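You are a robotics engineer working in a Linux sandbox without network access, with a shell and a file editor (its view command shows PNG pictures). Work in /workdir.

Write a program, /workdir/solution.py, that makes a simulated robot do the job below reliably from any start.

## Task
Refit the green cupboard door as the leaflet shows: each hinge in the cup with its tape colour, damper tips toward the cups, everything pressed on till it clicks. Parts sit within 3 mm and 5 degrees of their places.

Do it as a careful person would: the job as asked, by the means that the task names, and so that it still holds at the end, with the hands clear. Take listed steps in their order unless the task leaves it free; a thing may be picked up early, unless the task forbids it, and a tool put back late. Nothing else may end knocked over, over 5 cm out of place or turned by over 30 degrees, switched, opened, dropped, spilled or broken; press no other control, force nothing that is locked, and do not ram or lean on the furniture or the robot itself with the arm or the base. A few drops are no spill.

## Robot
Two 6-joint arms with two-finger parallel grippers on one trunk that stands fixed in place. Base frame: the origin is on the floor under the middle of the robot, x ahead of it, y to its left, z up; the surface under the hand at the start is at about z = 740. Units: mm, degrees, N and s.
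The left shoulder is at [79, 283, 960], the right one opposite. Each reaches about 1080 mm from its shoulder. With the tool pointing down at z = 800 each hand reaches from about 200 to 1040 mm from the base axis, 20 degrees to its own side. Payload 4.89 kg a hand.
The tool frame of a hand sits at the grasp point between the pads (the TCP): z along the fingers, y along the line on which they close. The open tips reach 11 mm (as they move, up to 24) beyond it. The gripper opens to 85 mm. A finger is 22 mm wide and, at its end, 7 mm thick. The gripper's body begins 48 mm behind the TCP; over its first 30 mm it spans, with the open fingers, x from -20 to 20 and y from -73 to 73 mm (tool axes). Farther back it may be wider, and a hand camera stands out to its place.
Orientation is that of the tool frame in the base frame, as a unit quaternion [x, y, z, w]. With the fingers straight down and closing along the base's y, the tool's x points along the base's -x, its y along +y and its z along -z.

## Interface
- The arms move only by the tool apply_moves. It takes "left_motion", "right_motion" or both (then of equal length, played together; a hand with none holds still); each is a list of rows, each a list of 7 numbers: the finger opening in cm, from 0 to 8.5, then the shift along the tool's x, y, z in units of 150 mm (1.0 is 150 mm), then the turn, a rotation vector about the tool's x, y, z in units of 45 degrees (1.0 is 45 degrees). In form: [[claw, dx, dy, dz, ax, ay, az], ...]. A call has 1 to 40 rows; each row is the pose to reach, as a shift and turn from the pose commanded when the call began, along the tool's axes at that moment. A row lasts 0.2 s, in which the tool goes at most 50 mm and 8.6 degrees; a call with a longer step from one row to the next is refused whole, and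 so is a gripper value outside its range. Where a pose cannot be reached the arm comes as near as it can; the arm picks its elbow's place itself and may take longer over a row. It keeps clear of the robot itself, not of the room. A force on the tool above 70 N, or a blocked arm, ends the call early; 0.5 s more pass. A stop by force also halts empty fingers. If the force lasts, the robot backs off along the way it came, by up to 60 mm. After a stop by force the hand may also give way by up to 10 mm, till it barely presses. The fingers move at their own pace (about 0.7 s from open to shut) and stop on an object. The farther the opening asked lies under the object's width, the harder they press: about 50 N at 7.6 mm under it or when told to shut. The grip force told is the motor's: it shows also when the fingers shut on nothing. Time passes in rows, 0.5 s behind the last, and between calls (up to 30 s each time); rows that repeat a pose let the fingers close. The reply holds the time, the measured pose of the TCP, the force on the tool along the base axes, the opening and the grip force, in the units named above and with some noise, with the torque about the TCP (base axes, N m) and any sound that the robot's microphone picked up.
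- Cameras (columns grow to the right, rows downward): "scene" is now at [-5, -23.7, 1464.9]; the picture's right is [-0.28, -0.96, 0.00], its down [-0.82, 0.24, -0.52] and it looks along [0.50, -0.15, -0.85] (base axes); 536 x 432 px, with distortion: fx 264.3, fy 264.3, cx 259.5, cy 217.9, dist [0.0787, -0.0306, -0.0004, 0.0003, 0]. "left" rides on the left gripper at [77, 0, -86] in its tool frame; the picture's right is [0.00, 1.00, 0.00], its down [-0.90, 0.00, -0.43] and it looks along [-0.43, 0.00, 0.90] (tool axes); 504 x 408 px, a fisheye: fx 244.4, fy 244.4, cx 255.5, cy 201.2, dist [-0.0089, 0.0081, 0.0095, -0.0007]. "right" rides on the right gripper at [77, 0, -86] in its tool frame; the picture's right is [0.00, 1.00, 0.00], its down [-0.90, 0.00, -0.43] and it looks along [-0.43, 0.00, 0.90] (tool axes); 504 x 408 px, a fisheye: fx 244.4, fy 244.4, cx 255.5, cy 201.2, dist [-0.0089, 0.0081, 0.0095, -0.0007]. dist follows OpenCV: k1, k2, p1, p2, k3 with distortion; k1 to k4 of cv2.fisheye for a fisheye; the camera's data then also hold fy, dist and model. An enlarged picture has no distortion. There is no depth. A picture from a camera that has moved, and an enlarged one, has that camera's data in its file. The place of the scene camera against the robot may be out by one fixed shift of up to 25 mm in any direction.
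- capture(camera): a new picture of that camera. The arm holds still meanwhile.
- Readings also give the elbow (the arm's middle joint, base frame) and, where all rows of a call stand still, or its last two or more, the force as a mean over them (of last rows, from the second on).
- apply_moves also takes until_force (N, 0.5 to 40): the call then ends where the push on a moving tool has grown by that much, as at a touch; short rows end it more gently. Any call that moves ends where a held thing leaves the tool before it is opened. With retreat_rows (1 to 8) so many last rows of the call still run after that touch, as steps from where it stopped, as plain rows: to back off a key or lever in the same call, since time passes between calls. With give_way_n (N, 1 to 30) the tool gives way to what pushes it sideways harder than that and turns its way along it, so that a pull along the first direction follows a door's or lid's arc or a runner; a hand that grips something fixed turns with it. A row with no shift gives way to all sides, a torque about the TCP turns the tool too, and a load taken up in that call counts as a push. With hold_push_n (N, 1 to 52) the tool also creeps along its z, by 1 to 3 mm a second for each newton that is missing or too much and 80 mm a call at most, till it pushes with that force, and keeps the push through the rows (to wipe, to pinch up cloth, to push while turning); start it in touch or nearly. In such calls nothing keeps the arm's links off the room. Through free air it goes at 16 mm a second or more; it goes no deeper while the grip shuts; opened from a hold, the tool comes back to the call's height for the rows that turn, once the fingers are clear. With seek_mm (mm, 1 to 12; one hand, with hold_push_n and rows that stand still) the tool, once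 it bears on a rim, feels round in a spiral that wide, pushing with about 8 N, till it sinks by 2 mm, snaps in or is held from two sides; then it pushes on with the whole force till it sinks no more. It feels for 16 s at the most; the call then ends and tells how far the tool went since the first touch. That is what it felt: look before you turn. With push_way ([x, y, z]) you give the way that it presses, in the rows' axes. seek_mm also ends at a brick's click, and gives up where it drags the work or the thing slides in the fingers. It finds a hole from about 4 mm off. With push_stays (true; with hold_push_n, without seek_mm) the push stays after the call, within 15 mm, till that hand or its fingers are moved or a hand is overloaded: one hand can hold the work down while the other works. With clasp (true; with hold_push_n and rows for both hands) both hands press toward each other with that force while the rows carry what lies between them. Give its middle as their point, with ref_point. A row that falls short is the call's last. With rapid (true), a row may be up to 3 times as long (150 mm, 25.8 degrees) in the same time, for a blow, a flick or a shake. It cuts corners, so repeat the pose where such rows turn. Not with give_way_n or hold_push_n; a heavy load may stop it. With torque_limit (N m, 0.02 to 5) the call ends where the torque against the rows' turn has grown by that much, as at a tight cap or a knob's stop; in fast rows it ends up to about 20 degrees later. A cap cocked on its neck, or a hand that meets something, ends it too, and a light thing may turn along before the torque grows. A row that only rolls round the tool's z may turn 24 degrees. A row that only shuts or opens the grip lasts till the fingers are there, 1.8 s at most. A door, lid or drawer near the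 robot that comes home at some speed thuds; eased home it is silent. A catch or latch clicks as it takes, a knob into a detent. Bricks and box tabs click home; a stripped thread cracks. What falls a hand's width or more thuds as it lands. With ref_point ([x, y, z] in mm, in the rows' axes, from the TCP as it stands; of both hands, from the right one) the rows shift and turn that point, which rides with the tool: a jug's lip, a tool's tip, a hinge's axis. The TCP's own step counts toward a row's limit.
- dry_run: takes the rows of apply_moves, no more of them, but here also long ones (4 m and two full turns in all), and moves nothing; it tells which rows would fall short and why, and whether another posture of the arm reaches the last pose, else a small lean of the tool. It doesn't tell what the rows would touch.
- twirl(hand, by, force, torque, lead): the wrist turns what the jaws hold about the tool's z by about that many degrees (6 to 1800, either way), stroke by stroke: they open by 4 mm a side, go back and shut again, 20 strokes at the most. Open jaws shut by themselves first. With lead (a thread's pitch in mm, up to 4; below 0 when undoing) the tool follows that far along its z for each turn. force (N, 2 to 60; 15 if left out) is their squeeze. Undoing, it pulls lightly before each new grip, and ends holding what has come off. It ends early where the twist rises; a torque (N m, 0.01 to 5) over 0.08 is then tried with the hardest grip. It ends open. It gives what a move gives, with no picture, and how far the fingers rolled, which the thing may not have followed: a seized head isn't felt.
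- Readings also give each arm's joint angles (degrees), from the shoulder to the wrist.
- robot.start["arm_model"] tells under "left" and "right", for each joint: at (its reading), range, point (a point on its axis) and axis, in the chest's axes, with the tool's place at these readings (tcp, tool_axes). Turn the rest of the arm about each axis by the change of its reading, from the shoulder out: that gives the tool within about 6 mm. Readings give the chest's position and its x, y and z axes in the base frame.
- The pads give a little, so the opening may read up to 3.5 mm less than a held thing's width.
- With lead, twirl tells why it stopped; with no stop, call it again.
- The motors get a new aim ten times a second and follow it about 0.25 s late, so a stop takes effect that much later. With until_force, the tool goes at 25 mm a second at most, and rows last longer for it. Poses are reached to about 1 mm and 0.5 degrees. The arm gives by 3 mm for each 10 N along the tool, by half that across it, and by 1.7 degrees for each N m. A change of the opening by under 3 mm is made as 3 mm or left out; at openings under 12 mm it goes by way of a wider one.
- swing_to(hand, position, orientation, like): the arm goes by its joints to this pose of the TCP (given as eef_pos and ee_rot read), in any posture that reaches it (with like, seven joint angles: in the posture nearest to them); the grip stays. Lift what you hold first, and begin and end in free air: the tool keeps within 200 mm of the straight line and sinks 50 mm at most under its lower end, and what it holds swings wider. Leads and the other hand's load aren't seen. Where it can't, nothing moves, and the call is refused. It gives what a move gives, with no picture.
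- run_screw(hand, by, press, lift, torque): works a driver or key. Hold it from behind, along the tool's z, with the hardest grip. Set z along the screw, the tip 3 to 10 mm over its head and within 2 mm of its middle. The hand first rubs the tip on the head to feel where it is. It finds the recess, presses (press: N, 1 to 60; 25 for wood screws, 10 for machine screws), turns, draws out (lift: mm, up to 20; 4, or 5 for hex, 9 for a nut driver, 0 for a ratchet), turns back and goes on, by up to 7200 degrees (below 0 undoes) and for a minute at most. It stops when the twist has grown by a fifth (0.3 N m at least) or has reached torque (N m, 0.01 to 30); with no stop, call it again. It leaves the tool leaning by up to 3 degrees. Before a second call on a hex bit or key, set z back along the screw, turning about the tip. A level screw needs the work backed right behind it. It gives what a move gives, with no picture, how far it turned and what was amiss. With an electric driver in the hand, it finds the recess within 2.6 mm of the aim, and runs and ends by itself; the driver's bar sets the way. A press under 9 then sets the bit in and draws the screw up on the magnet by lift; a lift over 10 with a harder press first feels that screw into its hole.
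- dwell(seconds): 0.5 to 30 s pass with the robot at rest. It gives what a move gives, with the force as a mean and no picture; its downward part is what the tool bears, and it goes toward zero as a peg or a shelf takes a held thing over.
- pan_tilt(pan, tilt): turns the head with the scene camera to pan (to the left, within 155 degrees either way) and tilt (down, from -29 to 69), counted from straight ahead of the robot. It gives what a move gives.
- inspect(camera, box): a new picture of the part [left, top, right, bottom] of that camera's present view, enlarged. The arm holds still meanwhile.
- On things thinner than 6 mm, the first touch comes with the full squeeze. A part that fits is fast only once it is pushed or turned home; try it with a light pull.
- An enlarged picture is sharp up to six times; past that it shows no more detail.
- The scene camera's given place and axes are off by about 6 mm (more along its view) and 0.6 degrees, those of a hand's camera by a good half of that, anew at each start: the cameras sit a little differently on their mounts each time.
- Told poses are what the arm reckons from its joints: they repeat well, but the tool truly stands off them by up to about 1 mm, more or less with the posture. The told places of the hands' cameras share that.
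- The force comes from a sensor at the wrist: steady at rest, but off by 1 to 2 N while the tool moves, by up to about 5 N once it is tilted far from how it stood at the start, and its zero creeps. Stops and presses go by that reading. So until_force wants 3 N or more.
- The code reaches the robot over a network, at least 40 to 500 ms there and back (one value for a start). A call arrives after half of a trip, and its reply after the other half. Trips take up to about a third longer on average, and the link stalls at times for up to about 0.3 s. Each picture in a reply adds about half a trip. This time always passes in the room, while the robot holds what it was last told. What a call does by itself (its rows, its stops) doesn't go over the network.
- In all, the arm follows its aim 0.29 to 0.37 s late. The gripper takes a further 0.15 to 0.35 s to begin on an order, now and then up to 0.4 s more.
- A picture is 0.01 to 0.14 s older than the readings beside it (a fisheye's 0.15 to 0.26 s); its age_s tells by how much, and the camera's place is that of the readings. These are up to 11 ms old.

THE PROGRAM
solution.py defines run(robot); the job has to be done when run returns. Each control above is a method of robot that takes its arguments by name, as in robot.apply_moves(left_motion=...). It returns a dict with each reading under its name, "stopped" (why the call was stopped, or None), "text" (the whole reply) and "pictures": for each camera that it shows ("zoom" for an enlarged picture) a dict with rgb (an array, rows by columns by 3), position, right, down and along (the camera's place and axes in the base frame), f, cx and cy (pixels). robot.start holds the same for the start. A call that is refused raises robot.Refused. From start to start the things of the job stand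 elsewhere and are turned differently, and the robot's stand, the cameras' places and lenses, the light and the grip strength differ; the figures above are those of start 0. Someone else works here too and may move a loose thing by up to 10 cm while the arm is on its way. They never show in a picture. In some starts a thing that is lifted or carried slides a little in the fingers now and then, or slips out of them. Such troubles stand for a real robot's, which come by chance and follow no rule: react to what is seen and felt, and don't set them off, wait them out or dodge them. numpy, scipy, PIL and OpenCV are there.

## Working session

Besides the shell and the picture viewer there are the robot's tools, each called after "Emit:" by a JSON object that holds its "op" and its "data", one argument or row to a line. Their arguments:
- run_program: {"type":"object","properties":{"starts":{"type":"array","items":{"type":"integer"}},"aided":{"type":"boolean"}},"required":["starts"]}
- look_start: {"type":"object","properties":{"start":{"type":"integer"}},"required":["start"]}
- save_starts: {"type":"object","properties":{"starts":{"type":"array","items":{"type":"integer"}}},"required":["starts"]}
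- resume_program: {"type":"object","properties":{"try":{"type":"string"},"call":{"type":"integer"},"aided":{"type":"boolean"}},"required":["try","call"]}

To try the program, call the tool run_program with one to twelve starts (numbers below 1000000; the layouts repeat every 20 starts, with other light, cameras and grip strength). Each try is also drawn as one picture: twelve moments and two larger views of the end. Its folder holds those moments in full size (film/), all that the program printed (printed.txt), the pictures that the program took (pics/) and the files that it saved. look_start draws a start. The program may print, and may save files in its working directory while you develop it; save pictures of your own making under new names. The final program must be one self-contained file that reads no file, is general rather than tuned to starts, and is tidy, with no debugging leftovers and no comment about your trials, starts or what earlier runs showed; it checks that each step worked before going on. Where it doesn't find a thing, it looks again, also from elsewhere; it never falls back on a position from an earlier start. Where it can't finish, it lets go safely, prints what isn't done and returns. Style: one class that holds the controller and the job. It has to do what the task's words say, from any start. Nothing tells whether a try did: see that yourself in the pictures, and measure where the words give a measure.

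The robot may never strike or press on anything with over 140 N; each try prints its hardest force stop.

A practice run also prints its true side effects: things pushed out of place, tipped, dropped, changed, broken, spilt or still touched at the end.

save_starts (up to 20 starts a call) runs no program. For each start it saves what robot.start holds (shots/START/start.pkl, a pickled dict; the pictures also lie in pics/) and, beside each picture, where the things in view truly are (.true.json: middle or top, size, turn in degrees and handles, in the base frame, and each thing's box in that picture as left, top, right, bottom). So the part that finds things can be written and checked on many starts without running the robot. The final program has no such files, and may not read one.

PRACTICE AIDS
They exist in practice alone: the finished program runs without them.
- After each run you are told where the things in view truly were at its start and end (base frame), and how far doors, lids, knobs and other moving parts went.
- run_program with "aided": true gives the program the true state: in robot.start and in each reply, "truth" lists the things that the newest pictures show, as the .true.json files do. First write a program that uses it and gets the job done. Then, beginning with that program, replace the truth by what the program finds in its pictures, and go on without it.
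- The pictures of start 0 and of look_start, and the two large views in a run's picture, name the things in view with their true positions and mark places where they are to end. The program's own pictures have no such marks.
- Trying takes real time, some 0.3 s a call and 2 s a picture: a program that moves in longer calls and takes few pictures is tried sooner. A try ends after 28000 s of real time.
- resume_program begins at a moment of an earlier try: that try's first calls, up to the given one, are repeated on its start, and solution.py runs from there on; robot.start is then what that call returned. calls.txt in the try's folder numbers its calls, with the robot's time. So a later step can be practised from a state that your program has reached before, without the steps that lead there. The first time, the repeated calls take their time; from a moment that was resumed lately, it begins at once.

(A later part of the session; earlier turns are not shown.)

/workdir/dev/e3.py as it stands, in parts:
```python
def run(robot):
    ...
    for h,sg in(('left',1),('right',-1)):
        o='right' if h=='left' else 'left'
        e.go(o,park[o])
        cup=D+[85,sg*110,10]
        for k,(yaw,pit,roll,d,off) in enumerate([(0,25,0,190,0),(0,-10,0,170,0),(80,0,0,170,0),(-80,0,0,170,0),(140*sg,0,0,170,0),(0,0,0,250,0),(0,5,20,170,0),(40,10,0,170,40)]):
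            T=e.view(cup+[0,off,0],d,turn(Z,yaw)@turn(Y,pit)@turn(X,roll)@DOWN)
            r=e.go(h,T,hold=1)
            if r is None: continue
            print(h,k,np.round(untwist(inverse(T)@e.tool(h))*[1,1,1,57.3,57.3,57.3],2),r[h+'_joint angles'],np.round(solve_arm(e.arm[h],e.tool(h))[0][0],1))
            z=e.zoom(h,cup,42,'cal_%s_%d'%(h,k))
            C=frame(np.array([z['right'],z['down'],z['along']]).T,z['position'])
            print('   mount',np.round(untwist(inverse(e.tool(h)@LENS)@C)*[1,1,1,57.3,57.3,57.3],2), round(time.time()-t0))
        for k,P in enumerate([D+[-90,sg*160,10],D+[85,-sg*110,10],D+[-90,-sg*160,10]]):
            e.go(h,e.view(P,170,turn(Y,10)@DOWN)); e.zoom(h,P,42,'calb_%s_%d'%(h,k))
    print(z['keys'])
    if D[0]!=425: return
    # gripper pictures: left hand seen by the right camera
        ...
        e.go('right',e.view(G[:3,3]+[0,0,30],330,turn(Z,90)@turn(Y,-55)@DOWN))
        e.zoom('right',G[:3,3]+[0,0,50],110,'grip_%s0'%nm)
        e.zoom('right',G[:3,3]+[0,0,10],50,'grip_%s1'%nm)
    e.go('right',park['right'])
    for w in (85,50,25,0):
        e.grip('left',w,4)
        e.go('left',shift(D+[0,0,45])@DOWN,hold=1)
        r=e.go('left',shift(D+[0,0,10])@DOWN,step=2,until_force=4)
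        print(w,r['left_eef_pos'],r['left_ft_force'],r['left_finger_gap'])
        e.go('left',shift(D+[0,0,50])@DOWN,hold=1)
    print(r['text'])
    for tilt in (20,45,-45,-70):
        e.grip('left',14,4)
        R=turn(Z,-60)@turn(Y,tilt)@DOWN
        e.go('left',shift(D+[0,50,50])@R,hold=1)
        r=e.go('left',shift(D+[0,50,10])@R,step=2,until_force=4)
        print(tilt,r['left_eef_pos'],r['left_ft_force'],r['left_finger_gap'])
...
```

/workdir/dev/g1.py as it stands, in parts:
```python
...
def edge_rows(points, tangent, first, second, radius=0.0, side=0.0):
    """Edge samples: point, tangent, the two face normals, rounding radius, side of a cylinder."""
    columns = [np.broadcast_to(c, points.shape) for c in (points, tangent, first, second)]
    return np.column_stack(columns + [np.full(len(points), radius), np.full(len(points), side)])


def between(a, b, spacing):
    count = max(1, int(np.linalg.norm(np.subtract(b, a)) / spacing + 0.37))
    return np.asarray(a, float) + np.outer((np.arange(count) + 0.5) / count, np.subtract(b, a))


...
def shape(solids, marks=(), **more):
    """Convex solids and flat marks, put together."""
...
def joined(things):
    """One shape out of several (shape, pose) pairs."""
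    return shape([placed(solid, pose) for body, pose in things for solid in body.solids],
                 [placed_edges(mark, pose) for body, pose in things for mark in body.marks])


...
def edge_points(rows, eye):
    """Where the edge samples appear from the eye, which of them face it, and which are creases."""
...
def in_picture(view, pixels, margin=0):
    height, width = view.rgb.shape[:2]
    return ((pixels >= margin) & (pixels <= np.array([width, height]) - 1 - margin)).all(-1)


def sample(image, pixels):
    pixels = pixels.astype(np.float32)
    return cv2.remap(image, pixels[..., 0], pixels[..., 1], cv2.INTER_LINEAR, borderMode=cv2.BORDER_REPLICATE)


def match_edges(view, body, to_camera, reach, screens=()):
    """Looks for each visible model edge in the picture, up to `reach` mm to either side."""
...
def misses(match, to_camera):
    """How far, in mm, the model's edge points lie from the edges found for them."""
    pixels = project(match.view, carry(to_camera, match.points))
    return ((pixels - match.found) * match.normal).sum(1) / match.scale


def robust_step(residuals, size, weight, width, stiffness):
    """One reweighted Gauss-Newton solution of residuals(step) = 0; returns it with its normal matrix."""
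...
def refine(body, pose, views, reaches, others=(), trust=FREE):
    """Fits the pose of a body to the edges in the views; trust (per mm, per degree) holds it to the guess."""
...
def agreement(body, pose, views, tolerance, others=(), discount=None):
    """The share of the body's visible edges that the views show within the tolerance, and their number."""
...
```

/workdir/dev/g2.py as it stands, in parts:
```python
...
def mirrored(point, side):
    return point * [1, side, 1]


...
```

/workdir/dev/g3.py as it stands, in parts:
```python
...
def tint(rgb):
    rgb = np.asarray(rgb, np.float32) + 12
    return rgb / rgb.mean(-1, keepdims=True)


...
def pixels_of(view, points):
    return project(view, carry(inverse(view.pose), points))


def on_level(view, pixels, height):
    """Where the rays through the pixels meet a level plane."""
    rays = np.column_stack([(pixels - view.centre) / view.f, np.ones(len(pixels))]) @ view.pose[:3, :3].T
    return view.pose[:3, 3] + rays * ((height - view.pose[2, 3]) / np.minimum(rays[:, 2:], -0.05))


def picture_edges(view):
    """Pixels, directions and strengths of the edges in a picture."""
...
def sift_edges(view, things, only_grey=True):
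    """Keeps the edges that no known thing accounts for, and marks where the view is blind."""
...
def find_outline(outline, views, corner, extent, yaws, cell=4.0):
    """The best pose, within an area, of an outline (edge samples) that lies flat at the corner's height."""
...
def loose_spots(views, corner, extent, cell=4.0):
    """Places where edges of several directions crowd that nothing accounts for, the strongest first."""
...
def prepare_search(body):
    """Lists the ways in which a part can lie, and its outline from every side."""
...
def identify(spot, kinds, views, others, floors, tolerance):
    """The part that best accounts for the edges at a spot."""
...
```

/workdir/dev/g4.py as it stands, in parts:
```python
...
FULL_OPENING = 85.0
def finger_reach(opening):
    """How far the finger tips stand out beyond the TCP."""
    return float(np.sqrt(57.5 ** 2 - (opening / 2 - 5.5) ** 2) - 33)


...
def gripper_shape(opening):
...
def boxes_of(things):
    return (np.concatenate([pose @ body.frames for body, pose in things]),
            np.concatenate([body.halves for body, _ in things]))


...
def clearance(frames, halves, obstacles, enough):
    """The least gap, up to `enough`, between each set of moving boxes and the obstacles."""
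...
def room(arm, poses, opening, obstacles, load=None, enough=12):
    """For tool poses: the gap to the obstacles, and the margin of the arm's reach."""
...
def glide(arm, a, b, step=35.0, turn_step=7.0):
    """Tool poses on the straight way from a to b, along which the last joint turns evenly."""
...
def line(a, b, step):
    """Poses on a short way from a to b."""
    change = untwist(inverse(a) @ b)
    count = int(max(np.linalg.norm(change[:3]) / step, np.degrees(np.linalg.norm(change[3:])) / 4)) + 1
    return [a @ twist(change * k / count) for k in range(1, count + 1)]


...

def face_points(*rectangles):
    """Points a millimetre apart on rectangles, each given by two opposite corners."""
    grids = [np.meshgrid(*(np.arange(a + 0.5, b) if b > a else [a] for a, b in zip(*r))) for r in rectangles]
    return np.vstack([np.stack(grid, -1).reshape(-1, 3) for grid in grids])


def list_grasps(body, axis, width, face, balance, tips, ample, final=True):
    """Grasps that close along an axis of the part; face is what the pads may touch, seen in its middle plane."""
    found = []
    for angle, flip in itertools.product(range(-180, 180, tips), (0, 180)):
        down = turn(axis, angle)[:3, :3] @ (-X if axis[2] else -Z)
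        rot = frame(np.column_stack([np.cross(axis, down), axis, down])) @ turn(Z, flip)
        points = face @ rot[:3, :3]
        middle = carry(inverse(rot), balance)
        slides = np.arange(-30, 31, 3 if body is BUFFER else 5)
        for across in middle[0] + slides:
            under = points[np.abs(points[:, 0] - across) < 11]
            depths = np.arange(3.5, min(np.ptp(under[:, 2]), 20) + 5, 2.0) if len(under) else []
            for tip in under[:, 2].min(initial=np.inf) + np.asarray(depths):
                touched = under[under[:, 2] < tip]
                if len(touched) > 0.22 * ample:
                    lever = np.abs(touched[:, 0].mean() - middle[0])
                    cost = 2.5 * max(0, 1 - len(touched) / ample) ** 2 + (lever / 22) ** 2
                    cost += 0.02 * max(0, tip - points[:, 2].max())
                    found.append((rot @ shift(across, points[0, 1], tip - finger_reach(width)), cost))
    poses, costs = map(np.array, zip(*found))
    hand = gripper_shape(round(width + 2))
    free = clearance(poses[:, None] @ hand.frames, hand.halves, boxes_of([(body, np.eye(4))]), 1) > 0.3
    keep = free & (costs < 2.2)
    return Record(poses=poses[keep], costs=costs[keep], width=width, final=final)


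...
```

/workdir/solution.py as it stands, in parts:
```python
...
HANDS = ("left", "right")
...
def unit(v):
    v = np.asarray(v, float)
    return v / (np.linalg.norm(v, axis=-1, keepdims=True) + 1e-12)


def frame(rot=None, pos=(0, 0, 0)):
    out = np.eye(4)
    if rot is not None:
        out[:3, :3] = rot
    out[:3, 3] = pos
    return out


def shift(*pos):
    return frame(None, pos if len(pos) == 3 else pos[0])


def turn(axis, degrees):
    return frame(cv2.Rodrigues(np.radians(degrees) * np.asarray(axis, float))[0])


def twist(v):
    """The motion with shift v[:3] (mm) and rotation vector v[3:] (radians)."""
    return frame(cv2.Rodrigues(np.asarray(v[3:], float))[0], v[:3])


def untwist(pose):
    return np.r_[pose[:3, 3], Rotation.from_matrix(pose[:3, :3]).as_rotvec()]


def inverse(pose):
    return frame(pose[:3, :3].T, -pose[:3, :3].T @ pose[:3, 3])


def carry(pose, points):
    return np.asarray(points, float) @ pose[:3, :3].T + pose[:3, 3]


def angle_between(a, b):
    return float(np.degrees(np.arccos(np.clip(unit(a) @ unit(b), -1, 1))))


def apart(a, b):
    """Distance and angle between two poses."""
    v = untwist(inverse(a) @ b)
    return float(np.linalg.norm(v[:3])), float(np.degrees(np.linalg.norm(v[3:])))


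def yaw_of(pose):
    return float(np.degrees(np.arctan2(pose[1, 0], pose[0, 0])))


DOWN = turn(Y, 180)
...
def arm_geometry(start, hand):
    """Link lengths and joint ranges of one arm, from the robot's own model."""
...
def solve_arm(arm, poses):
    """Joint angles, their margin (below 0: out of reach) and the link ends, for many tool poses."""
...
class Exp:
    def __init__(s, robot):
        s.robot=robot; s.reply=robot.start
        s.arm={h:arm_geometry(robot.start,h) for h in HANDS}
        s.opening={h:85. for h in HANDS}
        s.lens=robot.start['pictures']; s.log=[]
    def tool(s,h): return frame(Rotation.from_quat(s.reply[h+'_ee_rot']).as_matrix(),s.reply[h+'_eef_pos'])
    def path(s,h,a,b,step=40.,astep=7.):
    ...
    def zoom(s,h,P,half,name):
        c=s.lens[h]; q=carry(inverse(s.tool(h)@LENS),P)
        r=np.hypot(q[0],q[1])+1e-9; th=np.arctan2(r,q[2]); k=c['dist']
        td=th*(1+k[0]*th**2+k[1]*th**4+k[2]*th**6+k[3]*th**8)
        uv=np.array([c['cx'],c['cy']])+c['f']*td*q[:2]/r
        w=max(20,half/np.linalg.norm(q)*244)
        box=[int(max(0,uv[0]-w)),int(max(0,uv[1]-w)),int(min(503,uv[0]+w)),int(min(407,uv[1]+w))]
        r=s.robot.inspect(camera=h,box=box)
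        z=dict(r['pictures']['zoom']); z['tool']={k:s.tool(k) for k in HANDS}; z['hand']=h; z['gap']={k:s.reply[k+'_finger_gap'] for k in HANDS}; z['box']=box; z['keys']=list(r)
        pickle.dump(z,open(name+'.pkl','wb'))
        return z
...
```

```bash
cd /workdir; df -h . | tail -1; python3 - <<'E'
s=open('dev/g4.py').read()
a=s.index("def list_grasps")
s=s[:a]+'''def list_grasps(body, axis, width, face, balance, ample, least=0.22, angle_step=10, final=True):
    """Grasps that close along an axis of the part; face is what the pads may touch, seen in its middle plane."""
    found = []
    for angle, flip in itertools.product(range(-180, 180, angle_step), (0, 180)):
        down = -turn(axis, angle)[:3, 2]
        rot = frame(np.column_stack([np.cross(axis, down), axis, down])) @ turn(Z, flip)
        points, middle = face @ rot[:3, :3], rot[:3, 0] @ balance
        for across in middle + np.arange(-30, 31, 3 if len(face) < 100 else 5):
            under = points[np.abs(points[:, 0] - across) < 11]
            if not len(under):
                continue
            for tip in np.arange(under[:, 2].min() + 3.5, under[:, 2].max() + 7, 2.0)[:10]:
                touched = under[under[:, 2] < tip]
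                if len(touched) > least * ample:
                    cost = 2.5 * max(0, 1 - len(touched) / ample) ** 2 + ((touched[:, 0].mean() - middle) / 22) ** 2
                    cost += 0.02 * max(0, tip - points[:, 2].max()) + 0.01 * abs(across - middle)
                    found.append((rot @ shift(across, points[0, 1], tip - finger_reach(width)), cost))
    poses, costs = map(np.array, zip(*found))
    hand = gripper_shape(round(width + 2))
    free = clearance(poses[:, None] @ hand.frames, hand.halves, boxes_of([(body, np.eye(4))]), 1) > 0.3
    keep = free & (costs < 2.2)
    return Record(poses=poses[keep], costs=costs[keep], axis=axis, width=width, final=final)


def prepare_handling():
    """For each kind: its grasps, its place on a cup, the way in, and the faces it can be put down on."""
    HINGE.grasps = [list_grasps(HINGE, Y, 18.2, face_points((11, 0, 5), (85, 0, 18)), (26, 0, 12), 220)]
    FLANGE_COVER.grasps = [
        list_grasps(FLANGE_COVER, Y, 70, face_points((-10, 0, 0.5), (10, 0, 9.5)), (0, 0, 6), 140),
        list_grasps(FLANGE_COVER, X, 23, face_points((0, -33, 4), (0, 33, 9.5)), (0, 0, 6), 110)]
    DAMPER.grasps = [
        list_grasps(DAMPER, Y, 25, face_points((-13, 0, 0.5), (13, 0, 22.5)), (0, 0, 15), 300),
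        list_grasps(DAMPER, X, 40.5, face_points((-5.8, -4.5, 13.5), (-5.8, 4.5, 22.5)), (0, 0, 18), 81, 0.9,
                    final=False)]
    ARM_COVER.grasps = [list_grasps(ARM_COVER, Y, 25, face_points((-13, 0, 0.5), (13, 0, 12.5)), (0, 0, 9), 190)]
    BUFFER.grasps = [list_grasps(BUFFER, Y, 14, face_points((-1.5, 0, 0), (1.5, 0, 9)), (0, 0, 4.5), 27, 0.6, 5)]
    for body, seat, entry in ((HINGE, (0, 0, 0), 11.3), (FLANGE_COVER, (-9.5, 0, 0), 2), (DAMPER, (34.6, 0, 9.3), 10),
                              (ARM_COVER, (66.6, 0, 9.35), 10), (BUFFER, (0, 0, 0), 7.3)):
        body.seat, body.entry = np.array(seat, float), entry
    HINGE.rests = [(turn(Y, -9)[:3, 2], 0)]
    FLANGE_COVER.rests = ARM_COVER.rests = [(Z, 0), (X, 1), (-X, 1), (-Z, 2)]
    DAMPER.rests = [(Z, 0), (-X, 1), (Y, 1), (-Y, 1), (-Z, 2)]
    BUFFER.rests = [(X, 0), (-Z, 1)]


def equivalents(body, pose, spins=24):
    """The poses in which a symmetric part looks the same."""
    return np.array([pose @ turn(Z, angle) for angle in np.linspace(0, 360, body.turns or spins, endpoint=False)])


def lowest_point(body, pose):
    points, _, _ = edge_points(body.edges, carry(inverse(pose), pose[:3, 3] + 1e4 * X))
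    return float(carry(pose, points)[:, 2].min())
'''
s=s.replace('''def face_points(*rectangles):
    """Points a millimetre apart on rectangles, each given by two opposite corners."""
    grids = [np.meshgrid(*(np.arange(a + 0.5, b) if b > a else [a] for a, b in zip(*r))) for r in rectangles]
    return np.vstack([np.stack(grid, -1).reshape(-1, 3) for grid in grids])
''','''def face_points(low, high):
    """Points a millimetre apart on the rectangle between two corners."""
    return np.array(list(itertools.product(*(np.arange(a + 0.5, b) if b > a else [a] for a, b in zip(low, high)))))
''')
s=s.replace('''    points, _, _ = edge_points(body.edges, carry(inverse(pose), pose[:3, 3] + 1e4 * X))
    return float(carry(pose, points)[:, 2].min())
''','''    return float((carry(pose, body.edges[:, :3])[:, 2] - body.edges[:, 12]).min())
''')
open('dev/g4.py','w').write(s)
E
cat >> dev/g3.py <<'E'


# ---------------------------------------------------------------- cameras

def camera_pose(picture):
    axes = np.column_stack([picture["right"], picture["down"], picture["along"]])
    return frame(Rotation.from_matrix(axes).as_matrix(), picture["position"])


def view_of(picture, rgb):
    return Record(rgb=rgb, smooth=cv2.GaussianBlur(rgb, (0, 0), 0.8), f=picture["f"], screens=[],
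                  centre=np.array([picture["cx"], picture["cy"]]), told=camera_pose(picture),
                  pose=camera_pose(picture))


def fisheye_pixel(lens, point):
    angle = np.radians(angle_between(point, Z))
    bent = angle * (1 + sum(k * angle ** (2 * n + 2) for n, k in enumerate(lens["dist"])))
    return np.array([lens["cx"], lens["cy"]]) + lens["f"] * bent * unit(point[:2])


def grey_of(views):
    """The tint that grey things have in these pictures."""
    tints = np.concatenate([tint(v.rgb[::6, ::6]).reshape(-1, 3) for v in views])
    grey = np.ones(3)
    for share in (50, 40, 30):
        off = np.linalg.norm(tints - grey, axis=1)
        grey = np.median(tints[off <= np.percentile(off, share)], axis=0)
    return grey


def green_slab(picture, height):
    """The pose of the door-sized green patch in a picture of the head camera, if there is one."""
    matrix = np.array([[picture["f"], 0, picture["cx"]], [0, picture.get("fy", picture["f"]), picture["cy"]], [0, 0, 1]])
    view = view_of(picture, cv2.undistort(picture["rgb"], matrix, np.asarray(picture.get("dist", np.zeros(5)))))
    colour = tint(view.smooth) / grey_of([view])
    green = (colour[..., 1] - np.maximum(colour[..., 0], colour[..., 2]) > 0.07).astype(np.uint8)
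    count, labels = cv2.connectedComponents(cv2.morphologyEx(green, cv2.MORPH_OPEN, np.ones((3, 3))))
    for label in np.argsort(-np.bincount(labels.ravel())[1:])[:4] + 1:
        points = on_level(view, np.argwhere(labels == label)[:, ::-1].astype(float), height)
        corners = cv2.boxPoints(cv2.minAreaRect(points[:, :2].astype(np.float32)))
        short, long = sorted((corners[1] - corners[0], corners[2] - corners[1]), key=np.linalg.norm)
        if abs(np.linalg.norm(short) - 225) < 40 and abs(np.linalg.norm(long) - 360) < 45:
            short = short * np.sign(short @ corners.mean(0))
            return shift(*corners.mean(0), height) @ turn(Z, np.degrees(np.arctan2(short[1], short[0])))
    return None


def locate_door(view, guess, radius, yaws):
    """Finds the door in one picture, within a radius of the guess."""
    view.edges = picture_edges(view)
    sift_edges(view, [], only_grey=False)
    outline = DOOR.edges[DOOR.edges[:, 2] == 0]
    _, pose = find_outline(outline, [view], guess[:3, 3] - radius * (X + Y), (2 * radius, 2 * radius),
                           yaw_of(guess) + np.asarray(yaws), radius / 14)
    return refine(DOOR, pose, [view], (radius / 7, radius / 10, 1.5, 1, 1), [(JIG, pose)],
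                  (0.02, 0.02, 0.02, 0.3, 0.3, 0.1))


def calibrate(views, door):
    """How the camera sits off its told place and where the door is, from the door's edges in all views."""
    error = np.eye(4)
    stiffness = np.diag(np.array([0.05] * 3 + [20] * 3 + [0.01] * 3 + [1e4, 1e4, 1]) ** 2)
    for reach in (None, None, 2, 1.2, 0.8, 0.6):
        matches = [match_edges(v, DOOR, inverse(v.told @ error) @ door if reach else inverse(v.pose) @ v.door,
                               reach or 1.0, [(JIG, np.eye(4))]) for v in views]
        matches = [m for m in matches if m]

        def residuals(step):
            return np.concatenate([misses(m, inverse(m.view.told @ error @ twist(step[:6])) @ door @ twist(step[6:]))
                                   for m in matches])

        step, _ = robust_step(residuals, 12, np.concatenate([m.weight for m in matches]),
                              reach / 3 if reach else 4, (stiffness, np.zeros(12)))
        error, door = error @ twist(step[:6]), door @ twist(step[6:])
    return error, shift(door[:3, 3]) @ turn(Z, yaw_of(door))
E
cat > dev/g5.py <<'E'


# ---------------------------------------------------------------- the controller

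TABLE_HEIGHT = 740.0
PARKED = {"left": shift(380, 600, 1100) @ DOWN, "right": shift(380, -640, 1100) @ DOWN}
AREA_CORNER, AREA_EXTENT = np.array([-230.0, -560, 0]), np.array([560.0, 1040])
STAND_OFF = 38.0


class Trouble(Exception):
    """A step did not go as planned; the text says how."""


class DoorFitter:
    """Finds the door and its fittings with the hand cameras and presses them on in the leaflet's order."""

    def __init__(self, robot):
        self.robot, self.reply = robot, robot.start
        self.lenses = robot.start["pictures"]
        self.arms = {hand: arm_geometry(robot.start, hand) for hand in HANDS}
        self.bias = {hand: np.eye(4) for hand in HANDS}
        self.lens_error = {hand: np.eye(4) for hand in HANDS}
        self.mounts = {hand: inverse(self.tool(hand)) @ camera_pose(self.lenses[hand]) for hand in HANDS}
        self.opening = dict.fromkeys(HANDS, FULL_OPENING)
        self.grey = {}
        self.door = self.jig = self.table = self.held = self.active = None
        self.floor = TABLE_HEIGHT
        self.boards, self.leaflets, self.parts, self.tapes = [], [], [], {}
        self.clicks = 0
        for body in KINDS:
            prepare_search(body)
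        prepare_handling()

    def note(self, *words):
        pass

    # ------------------------------------------------------------ what is where

    def fixtures(self):
        return [(DOOR, self.door), (JIG, self.jig), *((BOARD, pose) for pose in self.boards)]

    def things(self, *but):
        parts = [(p.body, p.pose) for p in self.parts if p is not self.held and not any(p is q for q in but)]
        return self.fixtures() + [(LEAFLET, pose) for pose in self.leaflets] + parts

    def near(self, point, *but):
        """The things that may hide something at the point."""
        return [(body, pose) for body, pose in self.things(*but) if body is not LEAFLET and np.linalg.norm(
            np.maximum(np.abs(carry(inverse(pose), point) - body.centre) - body.size / 2, 0)) < 90]

    def obstacles(self, *but):
        """Boxes round all that is known, the table, and what lies beyond the area that was looked over."""
        bounds = [box((100, 2000), (-2000, 2000), (self.floor - 60, self.floor), spacing=5000)]
        if self.door is None:
            return boxes_of([(shape(bounds), np.eye(4))])
        edge = self.jig[:3, 3] + AREA_CORNER
        far = edge[0] + AREA_EXTENT[0] + (120 if self.leaflets else -70)
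        bounds += [box((edge[0] + 120, 2000), (-2000, edge[1] - 60), (self.floor, self.floor + 270), spacing=5000),
                   box((far, 2000), (-2000, 2000), (self.floor, self.floor + 270), spacing=5000)]
        return boxes_of([(shape(bounds), np.eye(4))] + self.things(*but))

    def seat_of(self, body, side):
        return self.door @ shift(mirrored(BUFFER_HOLE if body is BUFFER else CUP, side) + body.seat)

    def fitted(self):
        """The door with all that is fixed to it, as one shape in the door's frame."""
        return joined([(DOOR, np.eye(4))] + [(p.body, inverse(self.door) @ p.pose) for p in self.parts if p.side])

    # ------------------------------------------------------------ moving

    def tool(self, hand):
        rot = Rotation.from_quat(self.reply[hand + "_ee_rot"]).as_matrix()
        return self.bias[hand] @ frame(rot, self.reply[hand + "_eef_pos"])

    def force(self, hand):
        return np.array(self.reply[hand + "_ft_force"], float)

    def play(self, hand, poses, rest=1, **options):
        """Leads the tool through the poses; tells why it stopped early, if it did."""
        poses = list(poses) + [poses[-1]] * rest
        while poses:
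            back, rows = inverse(self.tool(hand)), []
            while poses and len(rows) < 40:
                change = untwist(back @ poses[0])
                if rows and np.linalg.norm(change[3:]) > 2.9:
                    break
                rows.append([self.opening[hand] / 10, *(change[:3] / 150), *(np.degrees(change[3:]) / 45)])
                poses.pop(0)
            self.reply = self.robot.apply_moves(**{hand + "_motion": np.round(rows, 5).tolist()}, **options)
            self.clicks += "click" in self.reply["text"].lower()
            if self.reply["stopped"]:
                return self.reply["stopped"]
        return None

    def slide(self, hand, goal, step=8.0, rest=1, **options):
        return self.play(hand, line(self.tool(hand), goal, step), rest, **options)

    def set_opening(self, hand, opening, rest=5):
        self.opening[hand] = float(np.clip(opening, 0, FULL_OPENING))
        self.play(hand, [self.tool(hand)], rest)

    def route(self, hand, start, goal, opening):
        """Tool poses from start to goal that keep clear of everything, as low as may be."""
        arm, obstacles = self.arms[hand], self.obstacles()
        load = (self.held.body, self.held.in_hand) if self.held and hand == self.active else None
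        ends, _ = room(arm, np.array([start, goal]), opening, obstacles, load)
        top = max(start[2, 3], goal[2, 3])
        for lift, pull in itertools.product((None, 0, 20, 45, 80, 140, 230), (0, 100)):
            corners = [start, goal] if lift is None else [
                start, *(shift(-pull, 0, top + lift - p[2, 3]) @ p for p in (start, goal)), goal]
            legs = [glide(arm, a, b) for a, b in zip(corners, corners[1:]) if b is goal or apart(a, b)[0] + apart(a, b)[1] > 1]
            if any(leg is None for leg in legs):
                continue
            poses = sum(legs, [])
            dense = np.array([p for a, b in zip([start] + poses, poses) for p in line(a, b, 9)])
            gaps, _ = room(arm, dense, opening, obstacles, load)
            away = [np.linalg.norm(dense[:, :3, 3] - p[:3, 3], axis=1) for p in (start, goal)]
            needed = np.min([np.full(len(dense), 10.0), *(end - 1.5 + 0.15 * a for end, a in zip(ends, away))], axis=0)
            jumps = np.abs(np.diff(solve_arm(arm, [start] + poses)[0], axis=0)).max()
            if (gaps >= needed).all() and jumps < 25:
                return poses
        return None

    def travel(self, hand, goal, opening=None):
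        """Goes to a pose by a clear way and lets the arm settle."""
        if self.active not in (None, hand):
            self.park(self.active)
        self.active = hand
        opening = self.opening[hand] if opening is None else opening
        poses = self.route(hand, self.tool(hand), goal, max(opening, self.opening[hand]) if not self.held
                           else self.reply[hand + "_finger_gap"])
        if poses is None:
            raise Trouble("no clear way for the " + hand + " hand")
        self.opening[hand] = opening
        stopped = self.play(hand, poses, rest=4)
        if stopped or apart(self.tool(hand), goal)[0] > 6:
            raise Trouble(f"the {hand} hand did not get there ({stopped})")

    def park(self, hand):
        self.active = hand
        self.travel(hand, PARKED[hand], FULL_OPENING)
        self.active = None

    # ------------------------------------------------------------ looking

    def aimed(self, hand, rot, point, distance):
        """The tool pose with that rotation from which the camera looks straight at the point."""
        camera = rot @ self.mounts[hand]
        return shift(point - camera[:3, 3] - distance * camera[:3, 2]) @ rot

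    def usable(self, hand, poses):
        """A cost for each pose to look from; infinite where it is out of reach or too tight."""
        gaps, margin = room(self.arms[hand], np.array(poses), FULL_OPENING, self.obstacles(), enough=20)
        return np.where((gaps > 12) & (margin > 3), np.maximum(0, 12 - margin) / 6, np.inf)

    def zoom(self, hand, point, half):
        """An enlarged picture that shows `half` mm to each side of a point."""
        lens, tool = self.lenses[hand], self.tool(hand)
        ahead = carry(inverse(tool @ self.mounts[hand] @ self.lens_error[hand]), point)
        size = np.array(lens["rgb"].shape[1::-1]) - 1
        reach = np.clip(lens["f"] * np.arctan(half / np.linalg.norm(ahead)), 24, 150)
        middle = np.clip(fisheye_pixel(lens, ahead), reach, size - reach)
        corners = [int(c) for c in (*(middle - reach), *(middle + reach))]
        picture = self.robot.inspect(camera=hand, box=corners)["pictures"]["zoom"]
        view = view_of(picture, picture["rgb"])
        view.hand, view.pose = hand, self.bias[hand] @ view.told @ self.lens_error[hand]
        view.screens = [(gripper_shape(round(self.reply[hand + "_finger_gap"])), tool)]
        view.grey = self.grey.get(hand)
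        return view

    def look_from_first(self, hand, poses, point, half):
        """A picture from the first of the poses that can be used, if any."""
        costs = self.usable(hand, poses) + 0.5 * np.arange(len(poses))
        if np.isinf(costs.min()):
            return None
        self.travel(hand, poses[int(costs.argmin())], FULL_OPENING)
        return self.zoom(hand, point, half)

    def find_door(self):
        for pan, tilt in ((-15, 58), (15, 58), (-45, 55), (45, 55), (0, 40)):
            self.robot.pan_tilt(pan=pan, tilt=tilt)
            picture = self.robot.capture(camera="scene")["pictures"]["scene"]
            self.door = self.jig = green_slab(picture, self.floor + DOOR_HEIGHT)
            if self.door is not None:
                return
        raise Trouble("the green door is not to be seen")

    def calibrate_hand(self, hand, side):
        """Looks at the door from several sides to learn how the hand's camera truly sits."""
        def look(point, half, distance, yaw, pitch):
            point = carry(self.door, point)
            rots = [turn(Z, yaw + more) @ turn(Y, pitch - lean) @ DOWN for lean in (0, 12, 24) for more in (0, -25, 25)]
            return self.look_from_first(hand, [self.aimed(hand, r, point, distance) for r in rots], point, half)

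        first = not self.grey
        overview = look((0, 0, 0), 235, 380, 0, 10)
        if overview is None:
            raise Trouble("the door is out of reach")
        door = overview.door = locate_door(overview, self.door, 56, np.r_[-6:7, 174:187])
        if agreement(DOOR, door, [overview], 1.0)[0] < 0.4:
            raise Trouble("the door's cups are not to be seen")
        views, cup = [overview], mirrored(CUP, side)
        if first:
            self.door = self.jig = shift(door[:3, 3]) @ turn(Z, yaw_of(door))
        for stance in ((mirrored(BUFFER_HOLE, side) * 0.95, 50, 170, 0, 5), (cup, 50, 170, 90, 0), (cup, 50, 190, 0, 25),
                       (cup, 50, 130, 0, -8), (cup, 50, 170, -90, 0)):
            view = look(*stance)
            if view:
                view.door = locate_door(view, self.door, 21, [0])
                views += [view] * (agreement(DOOR, view.door, [view], 0.4, [(JIG, view.door)])[0] > 0.5)
        if len(views) < 4:
            raise Trouble("too few clear pictures of the door")
        self.lens_error[hand], door = calibrate(views, self.door)
        self.grey[hand] = grey_of([overview])
        if first:
            self.door = self.jig = door
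            self.floor = door[2, 3] - DOOR_HEIGHT
            patches = np.array([carry(door, (35, 105 * s, 0)) for s in SIDES])
            overview.pose = overview.told @ self.lens_error[hand]
            self.tapes = dict(zip(SIDES, tint(sample(overview.smooth, pixels_of(overview, patches)[None])[0])))
        else:
            self.bias[hand] = shift(self.door[:3, 3] - door[:3, 3])
        self.note("calibrated", hand, len(views), untwist(self.lens_error[hand]) * np.repeat([1, 57.3], 3), door[:3, 3], yaw_of(door), self.grey[hand])

    def survey(self, jitter):
        """Pictures of the whole area, each piece of it from two sides."""
        corner, views = self.jig[:3, 3] + AREA_CORNER + jitter, []
        places = corner[1] + np.linspace(20, AREA_EXTENT[1] - 40, 5)
        stations = [(row, k) for row in range(2) for k in range(5)[::1 - 2 * row]]
        for hand in sorted(HANDS, key=lambda h: h != self.active):
            for row, k in list(stations):
                eye = np.array([corner[0] + 140 + 200 * row, places[k], self.jig[2, 3] + 390])
                poses = [self.aimed(hand, turn(Y, -lean) @ DOWN, eye, 0) for lean in (0, 12, 24, 36)]
                costs = self.usable(hand, poses) + np.arange(4)
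                if np.isinf(costs.min()) or (len(stations) > 0 and hand == self.active and False):
                    continue
                other = HANDS[hand == "left"]
                if (eye[1] > -30) != (hand == "left") and not np.isinf(self.usable(other, poses).min()):
                    continue
                self.travel(hand, poses[int(costs.argmin())], FULL_OPENING)
                stations.remove((row, k))
                for j in {max(k - 1, 0), min(k, 3)}:
                    middle = (corner[0] + 140 + 280 * row, places[j:j + 2].mean(), self.floor)
                    views.append(self.zoom(hand, np.array(middle), 152))
        for view in views:
            view.edges = picture_edges(view)
        return views

    def find_furniture(self, views):
        """Finds the table's near corner, the boards and the leaflets."""
        def find(body, outline, corner, extent, yaws, least):
            for view in views:
                sift_edges(view, self.fixtures() + [(LEAFLET, pose) for pose in self.leaflets], only_grey=False)
            height = outline[0, 2]
            score, pose = find_outline(outline, views, np.r_[self.jig[:2, 3] + corner, self.floor + height], extent, yaws)
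            self.note("outline", score, pose[:3, 3] - self.jig[:3, 3], yaw_of(pose))
            return [refine(body, pose @ shift(0, 0, -height), views, (4, 3, 2, 1), trust=LYING_FLAT)] * int(score > least)

        self.boards, self.leaflets = [], []
        top = BOARD.edges[(BOARD.edges[:, 2] == 10) & (BOARD.owner == 0)][::3]
        for corner in ((-130, 170), (-130, -470)):
            self.boards += find(BOARD, top, corner, (320, 300), np.arange(-60, 60, 1.5), 0.2)
        foot = edge_rows(between((0, -210, 0), (0, 210, 0), 6), Y, Z, Z)
        self.leaflets += find(LEAFLET, foot, (180, -300), (170, 600), np.arange(-35, 35), 0.25)
        self.leaflets += find(LEAFLET, foot, (180, -850), (170, 330), np.arange(-35, 35), 0.12)
        rim = TABLE.edges[(TABLE.edges[:, 2] == 0) & (np.abs(TABLE.edges[:, :2]) < (450, 900)).all(1)][::2]
        self.table = find(TABLE, rim, (-330, 330), (210, 200), np.arange(-3, 3.1, 0.5), 0.3)

    def sift(self, views, *but):
        for view in views:
            sift_edges(view, self.things(*but) + [(TABLE, pose) for pose in self.table])

    def floors_at(self, point):
        """The heights on which a part near the point may lie."""
        heights = {self.floor}
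        for body, pose in self.things():
            outside = np.abs(carry(inverse(pose), point) - body.centre)[:2] - body.size[:2] / 2
            if body is DOOR and outside.max() < -20:
                heights.discard(self.floor)
            if body is not LEAFLET and body is not JIG and outside.max() < 15:
                heights.add(pose[2, 3] + 10 if body is BOARD else carry(pose, body.corners)[:, 2].max())
        return sorted(heights)

    def close_ups(self, hand, point, half):
        """Three pictures of a spot from sides as different as the room allows."""
        height = 50 + 1.15 * half
        outward = unit(np.cross(point - self.arms[hand].base, Z))
        poses = np.array([shift(point) @ turn(outward, lean) @ turn(Z, yaw) @ DOWN @ shift(0, 0, -height)
                          for lean in (0, 15, 30) for yaw in range(0, 360, 15)])
        costs = self.usable(hand, poses) + np.repeat([0, 1.5, 4], 24)
        poses, costs = poses[np.isfinite(costs)], costs[np.isfinite(costs)]
        if len(poses) < 6:
            return None
        sights = unit((poses @ self.mounts[hand])[:, :3, 3] - point)
        spread = np.degrees(np.arccos(np.clip(sights @ sights.T, -1, 1)))
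        rolls = solve_arm(self.arms[hand], poses)[0][:, 5]
        costs = costs + np.abs(rolls) / 100
        merit = (np.minimum(np.minimum(spread[:, :, None], spread[:, None]), spread[None])
                 - costs[:, None, None] - costs[:, None] - costs)
        chosen = sorted(np.unravel_index(merit.argmax(), merit.shape), key=lambda k: rolls[k])
        views = []
        for k in chosen[::-1 if self.reply[hand + "_joint angles"][6] > 0 else 1]:
            self.travel(hand, poses[k], FULL_OPENING)
            views.append(self.zoom(hand, point, half))
            views[-1].edges = picture_edges(views[-1])
        return views

    def hands_for(self, point):
        return HANDS if point[1] > max(self.jig[1, 3], -120) else HANDS[::-1]

    def examine(self, point, half, kinds):
        """Looks closely at a spot; a part that lies there is entered in the list and returned."""
        for hand in self.hands_for(point):
            views = self.close_ups(hand, point, half)
            if views:
                break
        else:
            return None
        self.boards = [refine(BOARD, pose, views, (2, 1, 0.6), self.near(point), (1, 1, 20, 100, 100, 3))
                       for pose in self.boards]
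        self.sift(views)
        part = identify(point, kinds, views, self.near(point), self.floors_at(point), 0.3)
        self.note("examine", hand, point, part and (part.body.name, part.share, part.worth, middle_of(part), angle_between(part.pose[:3, 2], Z)))
        if not part or part.share < 0.55 or part.worth < 14 or lowest_point(part.body, part.pose) < self.floor - 2.5:
            return None
        part.side, part.tried, part.tape = None, [], None
        if part.body is HINGE:
            spots = [pixels_of(v, carry(part.pose, [(x, 0, 19.5) for x in (91, 95, 99)])) for v in views]
            part.tape = np.median([tint(sample(v.smooth, s[None])[0]) for v, s in zip(views, spots)], axis=(0, 1))
        self.parts.append(part)
        return part

    def missing(self):
        return [body for body in KINDS if sum(p.body is body for p in self.parts) < 2]

    def explained(self, spot, parts):
        return any((np.abs(carry(inverse(p.pose), spot) - p.body.centre) < p.body.size / 2 + 7).all() for p in parts)

    def search(self, round_number):
        """Looks over the whole area for the parts that are not in the list."""
        views = self.survey(np.array([25, 45, 0]) * (0, 1, -1)[round_number % 3])
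        self.find_furniture(views)
        self.sift(views)
        corner = self.jig[:3, 3] + AREA_CORNER - (DOOR_HEIGHT - 12) * Z
        spots = [s for s in loose_spots(views, corner, AREA_EXTENT)
                 if all((carry(inverse(pose), s)[:2] * [1, -1] > 0).all() for pose in self.table)]
        hints = []
        for spot in spots[:40]:
            shown = [v for v in views if in_picture(v, pixels_of(v, spot), 15)]
            wanted = [b for b in self.missing() if b is not HINGE or sum(h.body is b for h in hints + self.parts) < 2]
            if shown and wanted and not self.explained(spot, hints + self.parts):
                hint = identify(spot, wanted, shown, self.near(spot), self.floors_at(spot), 0.5)
                self.note("hint", spot, hint and (hint.body.name, hint.share, hint.worth))
                if hint and hint.worth > (40 if hint.body is HINGE else 4):
                    hints.append(hint)
                    for view in shown:
                        sift_edges(view, self.things() + [(TABLE, p) for p in self.table] + [(h.body, h.pose) for h in hints])
            if sum(h.worth > 14 for h in hints) + len(self.parts) >= 2 * len(KINDS) + 1:
                break
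        hints.sort(key=lambda h: -h.worth)
        count = 2 * len(KINDS) - len(self.parts)
        hints[:count] = sorted(hints[:count], key=lambda h: (self.hands_for(middle_of(h))[0] != self.active, middle_of(h)[0]))
        places = [(middle_of(h), h.body.size.max() / 2 + 20) for h in hints]
        for point, half in places + [(s, 45) for s in spots[:12] if not self.explained(s, hints)]:
            if self.missing() and not self.explained(point, self.parts):
                self.examine(point, max(half, 40), [b for b in KINDS if b is not HINGE or half > 60])


def middle_of(part):
    return carry(part.pose, part.body.centre)
E
cat > dev/dbg.py <<'E'


import pickle, time, traceback
np.set_printoptions(precision=2, suppress=True, linewidth=200)
class Spy:
    def __init__(s, robot):
        s._r=robot; s.start=robot.start; s.Refused=robot.Refused; s.n=0; s.log=open('log.txt','w'); s.t0=time.time()
    def __getattr__(s, name):
        f=getattr(s._r,name)
        def call(**kw):
            try: r=f(**kw)
            except s.Refused as e:
                print('   REFUSED',name,e,file=s.log,flush=True); raise
            s.n+=1
            if name!='inspect' and name!='capture':
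                h='left' if 'left_motion' in kw or kw.get('hand')=='left' else 'right'
                opts={k:v for k,v in kw.items() if 'motion' not in k}
                m=kw.get(h+'_motion')
                extra=[l for l in r['text'].split('\n') if not l.startswith(('left_','right_','time_s','chest','head pan'))]
                print('#%d t%.0f %s %s rows%s w%s'%(s.n,r['time_s'],name[:5],h[0],m and len(m),m and m[-1][0]*10),opts or '',np.array(r[h+'_eef_pos']),'F',np.array(r[h+'_ft_force']),'gap',r[h+'_finger_gap'],r[h+'_grasp_force'],r['stopped'] or '',' / '.join(extra)[:400],file=s.log,flush=True)
            return r
        return call
def fmt(w):
    if isinstance(w,(float,np.floating)): return '%.2f'%w
    if isinstance(w,(tuple,list)): return '('+' '.join(map(fmt,w))+')'
    return str(w)
class Dev(DoorFitter):
    def note(s,*w): print('  >',*map(fmt,w),'[%ds]'%(time.time()-s.robot.t0),file=s.robot.log,flush=True)
    def zoom(s,hand,point,half):
        v=super().zoom(hand,point,half)
        s.__dict__.setdefault('shots',{})[s.robot.n]=dict(hand=hand,pose=v.pose,told=v.told,tool=s.tool(hand),grey=v.grey,point=point,half=half,gap=s.reply[hand+'_finger_gap'])
        print('#%d zoom'%s.robot.n,np.array(point),round(half),file=s.robot.log,flush=True)
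        return v
    def dump(s,name='state.pkl'):
        d={k:v for k,v in vars(s).items() if k not in('robot','lenses','reply','parts','held')}
        d['parts']=[{**vars(p),'body':p.body.name} for p in s.parts]
        d['held']=[i for i,p in enumerate(s.parts) if p is s.held]; d['n']=s.robot.n
        pickle.dump(d,open(name,'wb'))
E
cat > dev/e5.py <<'E'
def run(robot):
    e=Dev(Spy(robot))
    try:
        for h in HANDS: e.park(h)
        e.find_door(); e.note('door',e.door[:3,3],yaw_of(e.door))
        for h,s in zip(HANDS,SIDES): e.calibrate_hand(h,s)
        e.search(0)
        print('parts',len(e.parts),[b.name for b in e.missing()],'real s',round(time.time()-e.robot.t0),'cpu',round(time.process_time()))
    except Exception: print(traceback.format_exc()[-900:])
    e.dump()
E
cat dev/g[0-5].py dev/dbg.py dev/e5.py > solution.py; python3 - <<'E'
import pickle,numpy as np,json
exec(open('/workdir/solution.py').read())
for s in range(20):
    st=pickle.load(open(f'/workdir/shots/{s}/start.pkl','rb'))
    P=green_slab(st['pictures']['scene'],771)
    d=json.load(open(f'/workdir/shots/{s}/pics/000_scene.true.json')); d=d if isinstance(d,list) else d['things']
    t=[t['centre'] for t in d if 'door'==t['name'][-4:]]
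    print(s,None if P is None else (np.round(P[:2,3]-t[0][:2]) if t else P[:2,3],round(yaw_of(P),1)),end='; ')
print(st['text'])
E
```

```text
/dev/vda        252G  1.9G   80G   3% /
0 (array([21., -0.]), 0.0); 1 (array([ 9., 10.]), 0.1); 2 (array([ 5., -0.]), 0.4); 3 (array([ 377.4 , -276.53]), -1.3); 4 (array([ 3., -5.]), -0.3); 5 (array([18., -5.]), -0.2); 6 (array([15., -4.]), 0.3); 7 (array([12., -5.]), 0.0); 8 (array([ 473.28, -293.96]), 0.3); 9 (array([3., 7.]), -0.3); 10 (array([10., 11.]), -0.0); 11 (array([ -9., -12.]), -0.3); 12 (array([ 1., -8.]), -0.2); 13 (array([ 2., -4.]), -0.3); 14 (array([ 9., -0.]), -0.5); 15 (array([-17.,  -2.]), -0.1); 16 (array([7., 3.]), -0.0); 17 (array([13., -5.]), 0.3); 18 (array([11.,  4.]), 0.2); 19 (array([ 2., 13.]), -0.5); time_s: 0.0
left_eef_pos: [548.2, 114.7, 1056.7]
left_ee_rot: [0.0, 1.0, 0.0, 0.0]
left_ft_force: [0.4, 0.1, -0.2]
left_wrist_torque: [-0.01, 0.06, 0.01]
left_finger_gap: 85.1
left_grasp_force: 0.1
left_joint angles: [18.6, 10.4, 0.0, 91.3, 101.6, 90.0, 18.6]
left_elbow: [130.1, 389.0, 1378.1]
right_eef_pos: [506.2, -361.0, 1034.9]
right_ee_rot: [0.0, 1.0, 0.0, 0.0]
right_ft_force: [0.2, 0.1, 0.0]
right_wrist_torque: [-0.02, 0.02, -0.01]
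right_finger_gap: 85.1
right_grasp_force: 0.1
right_joint angles: [-9.8, -6.5, 0.0, 112.1, 105.6, 90.0, -9.8]
right_elbow: [13.9, -405.1, 1382.0]
chest position: [-0.1, 0.2, 960.1]
chest axes: [[1.0, 0.0004, 0.0], [-0.0004, 1.0, 0.0], [0.0, 0.0, 1.0]]
head pan, tilt: [-20.9, 50.0]
```

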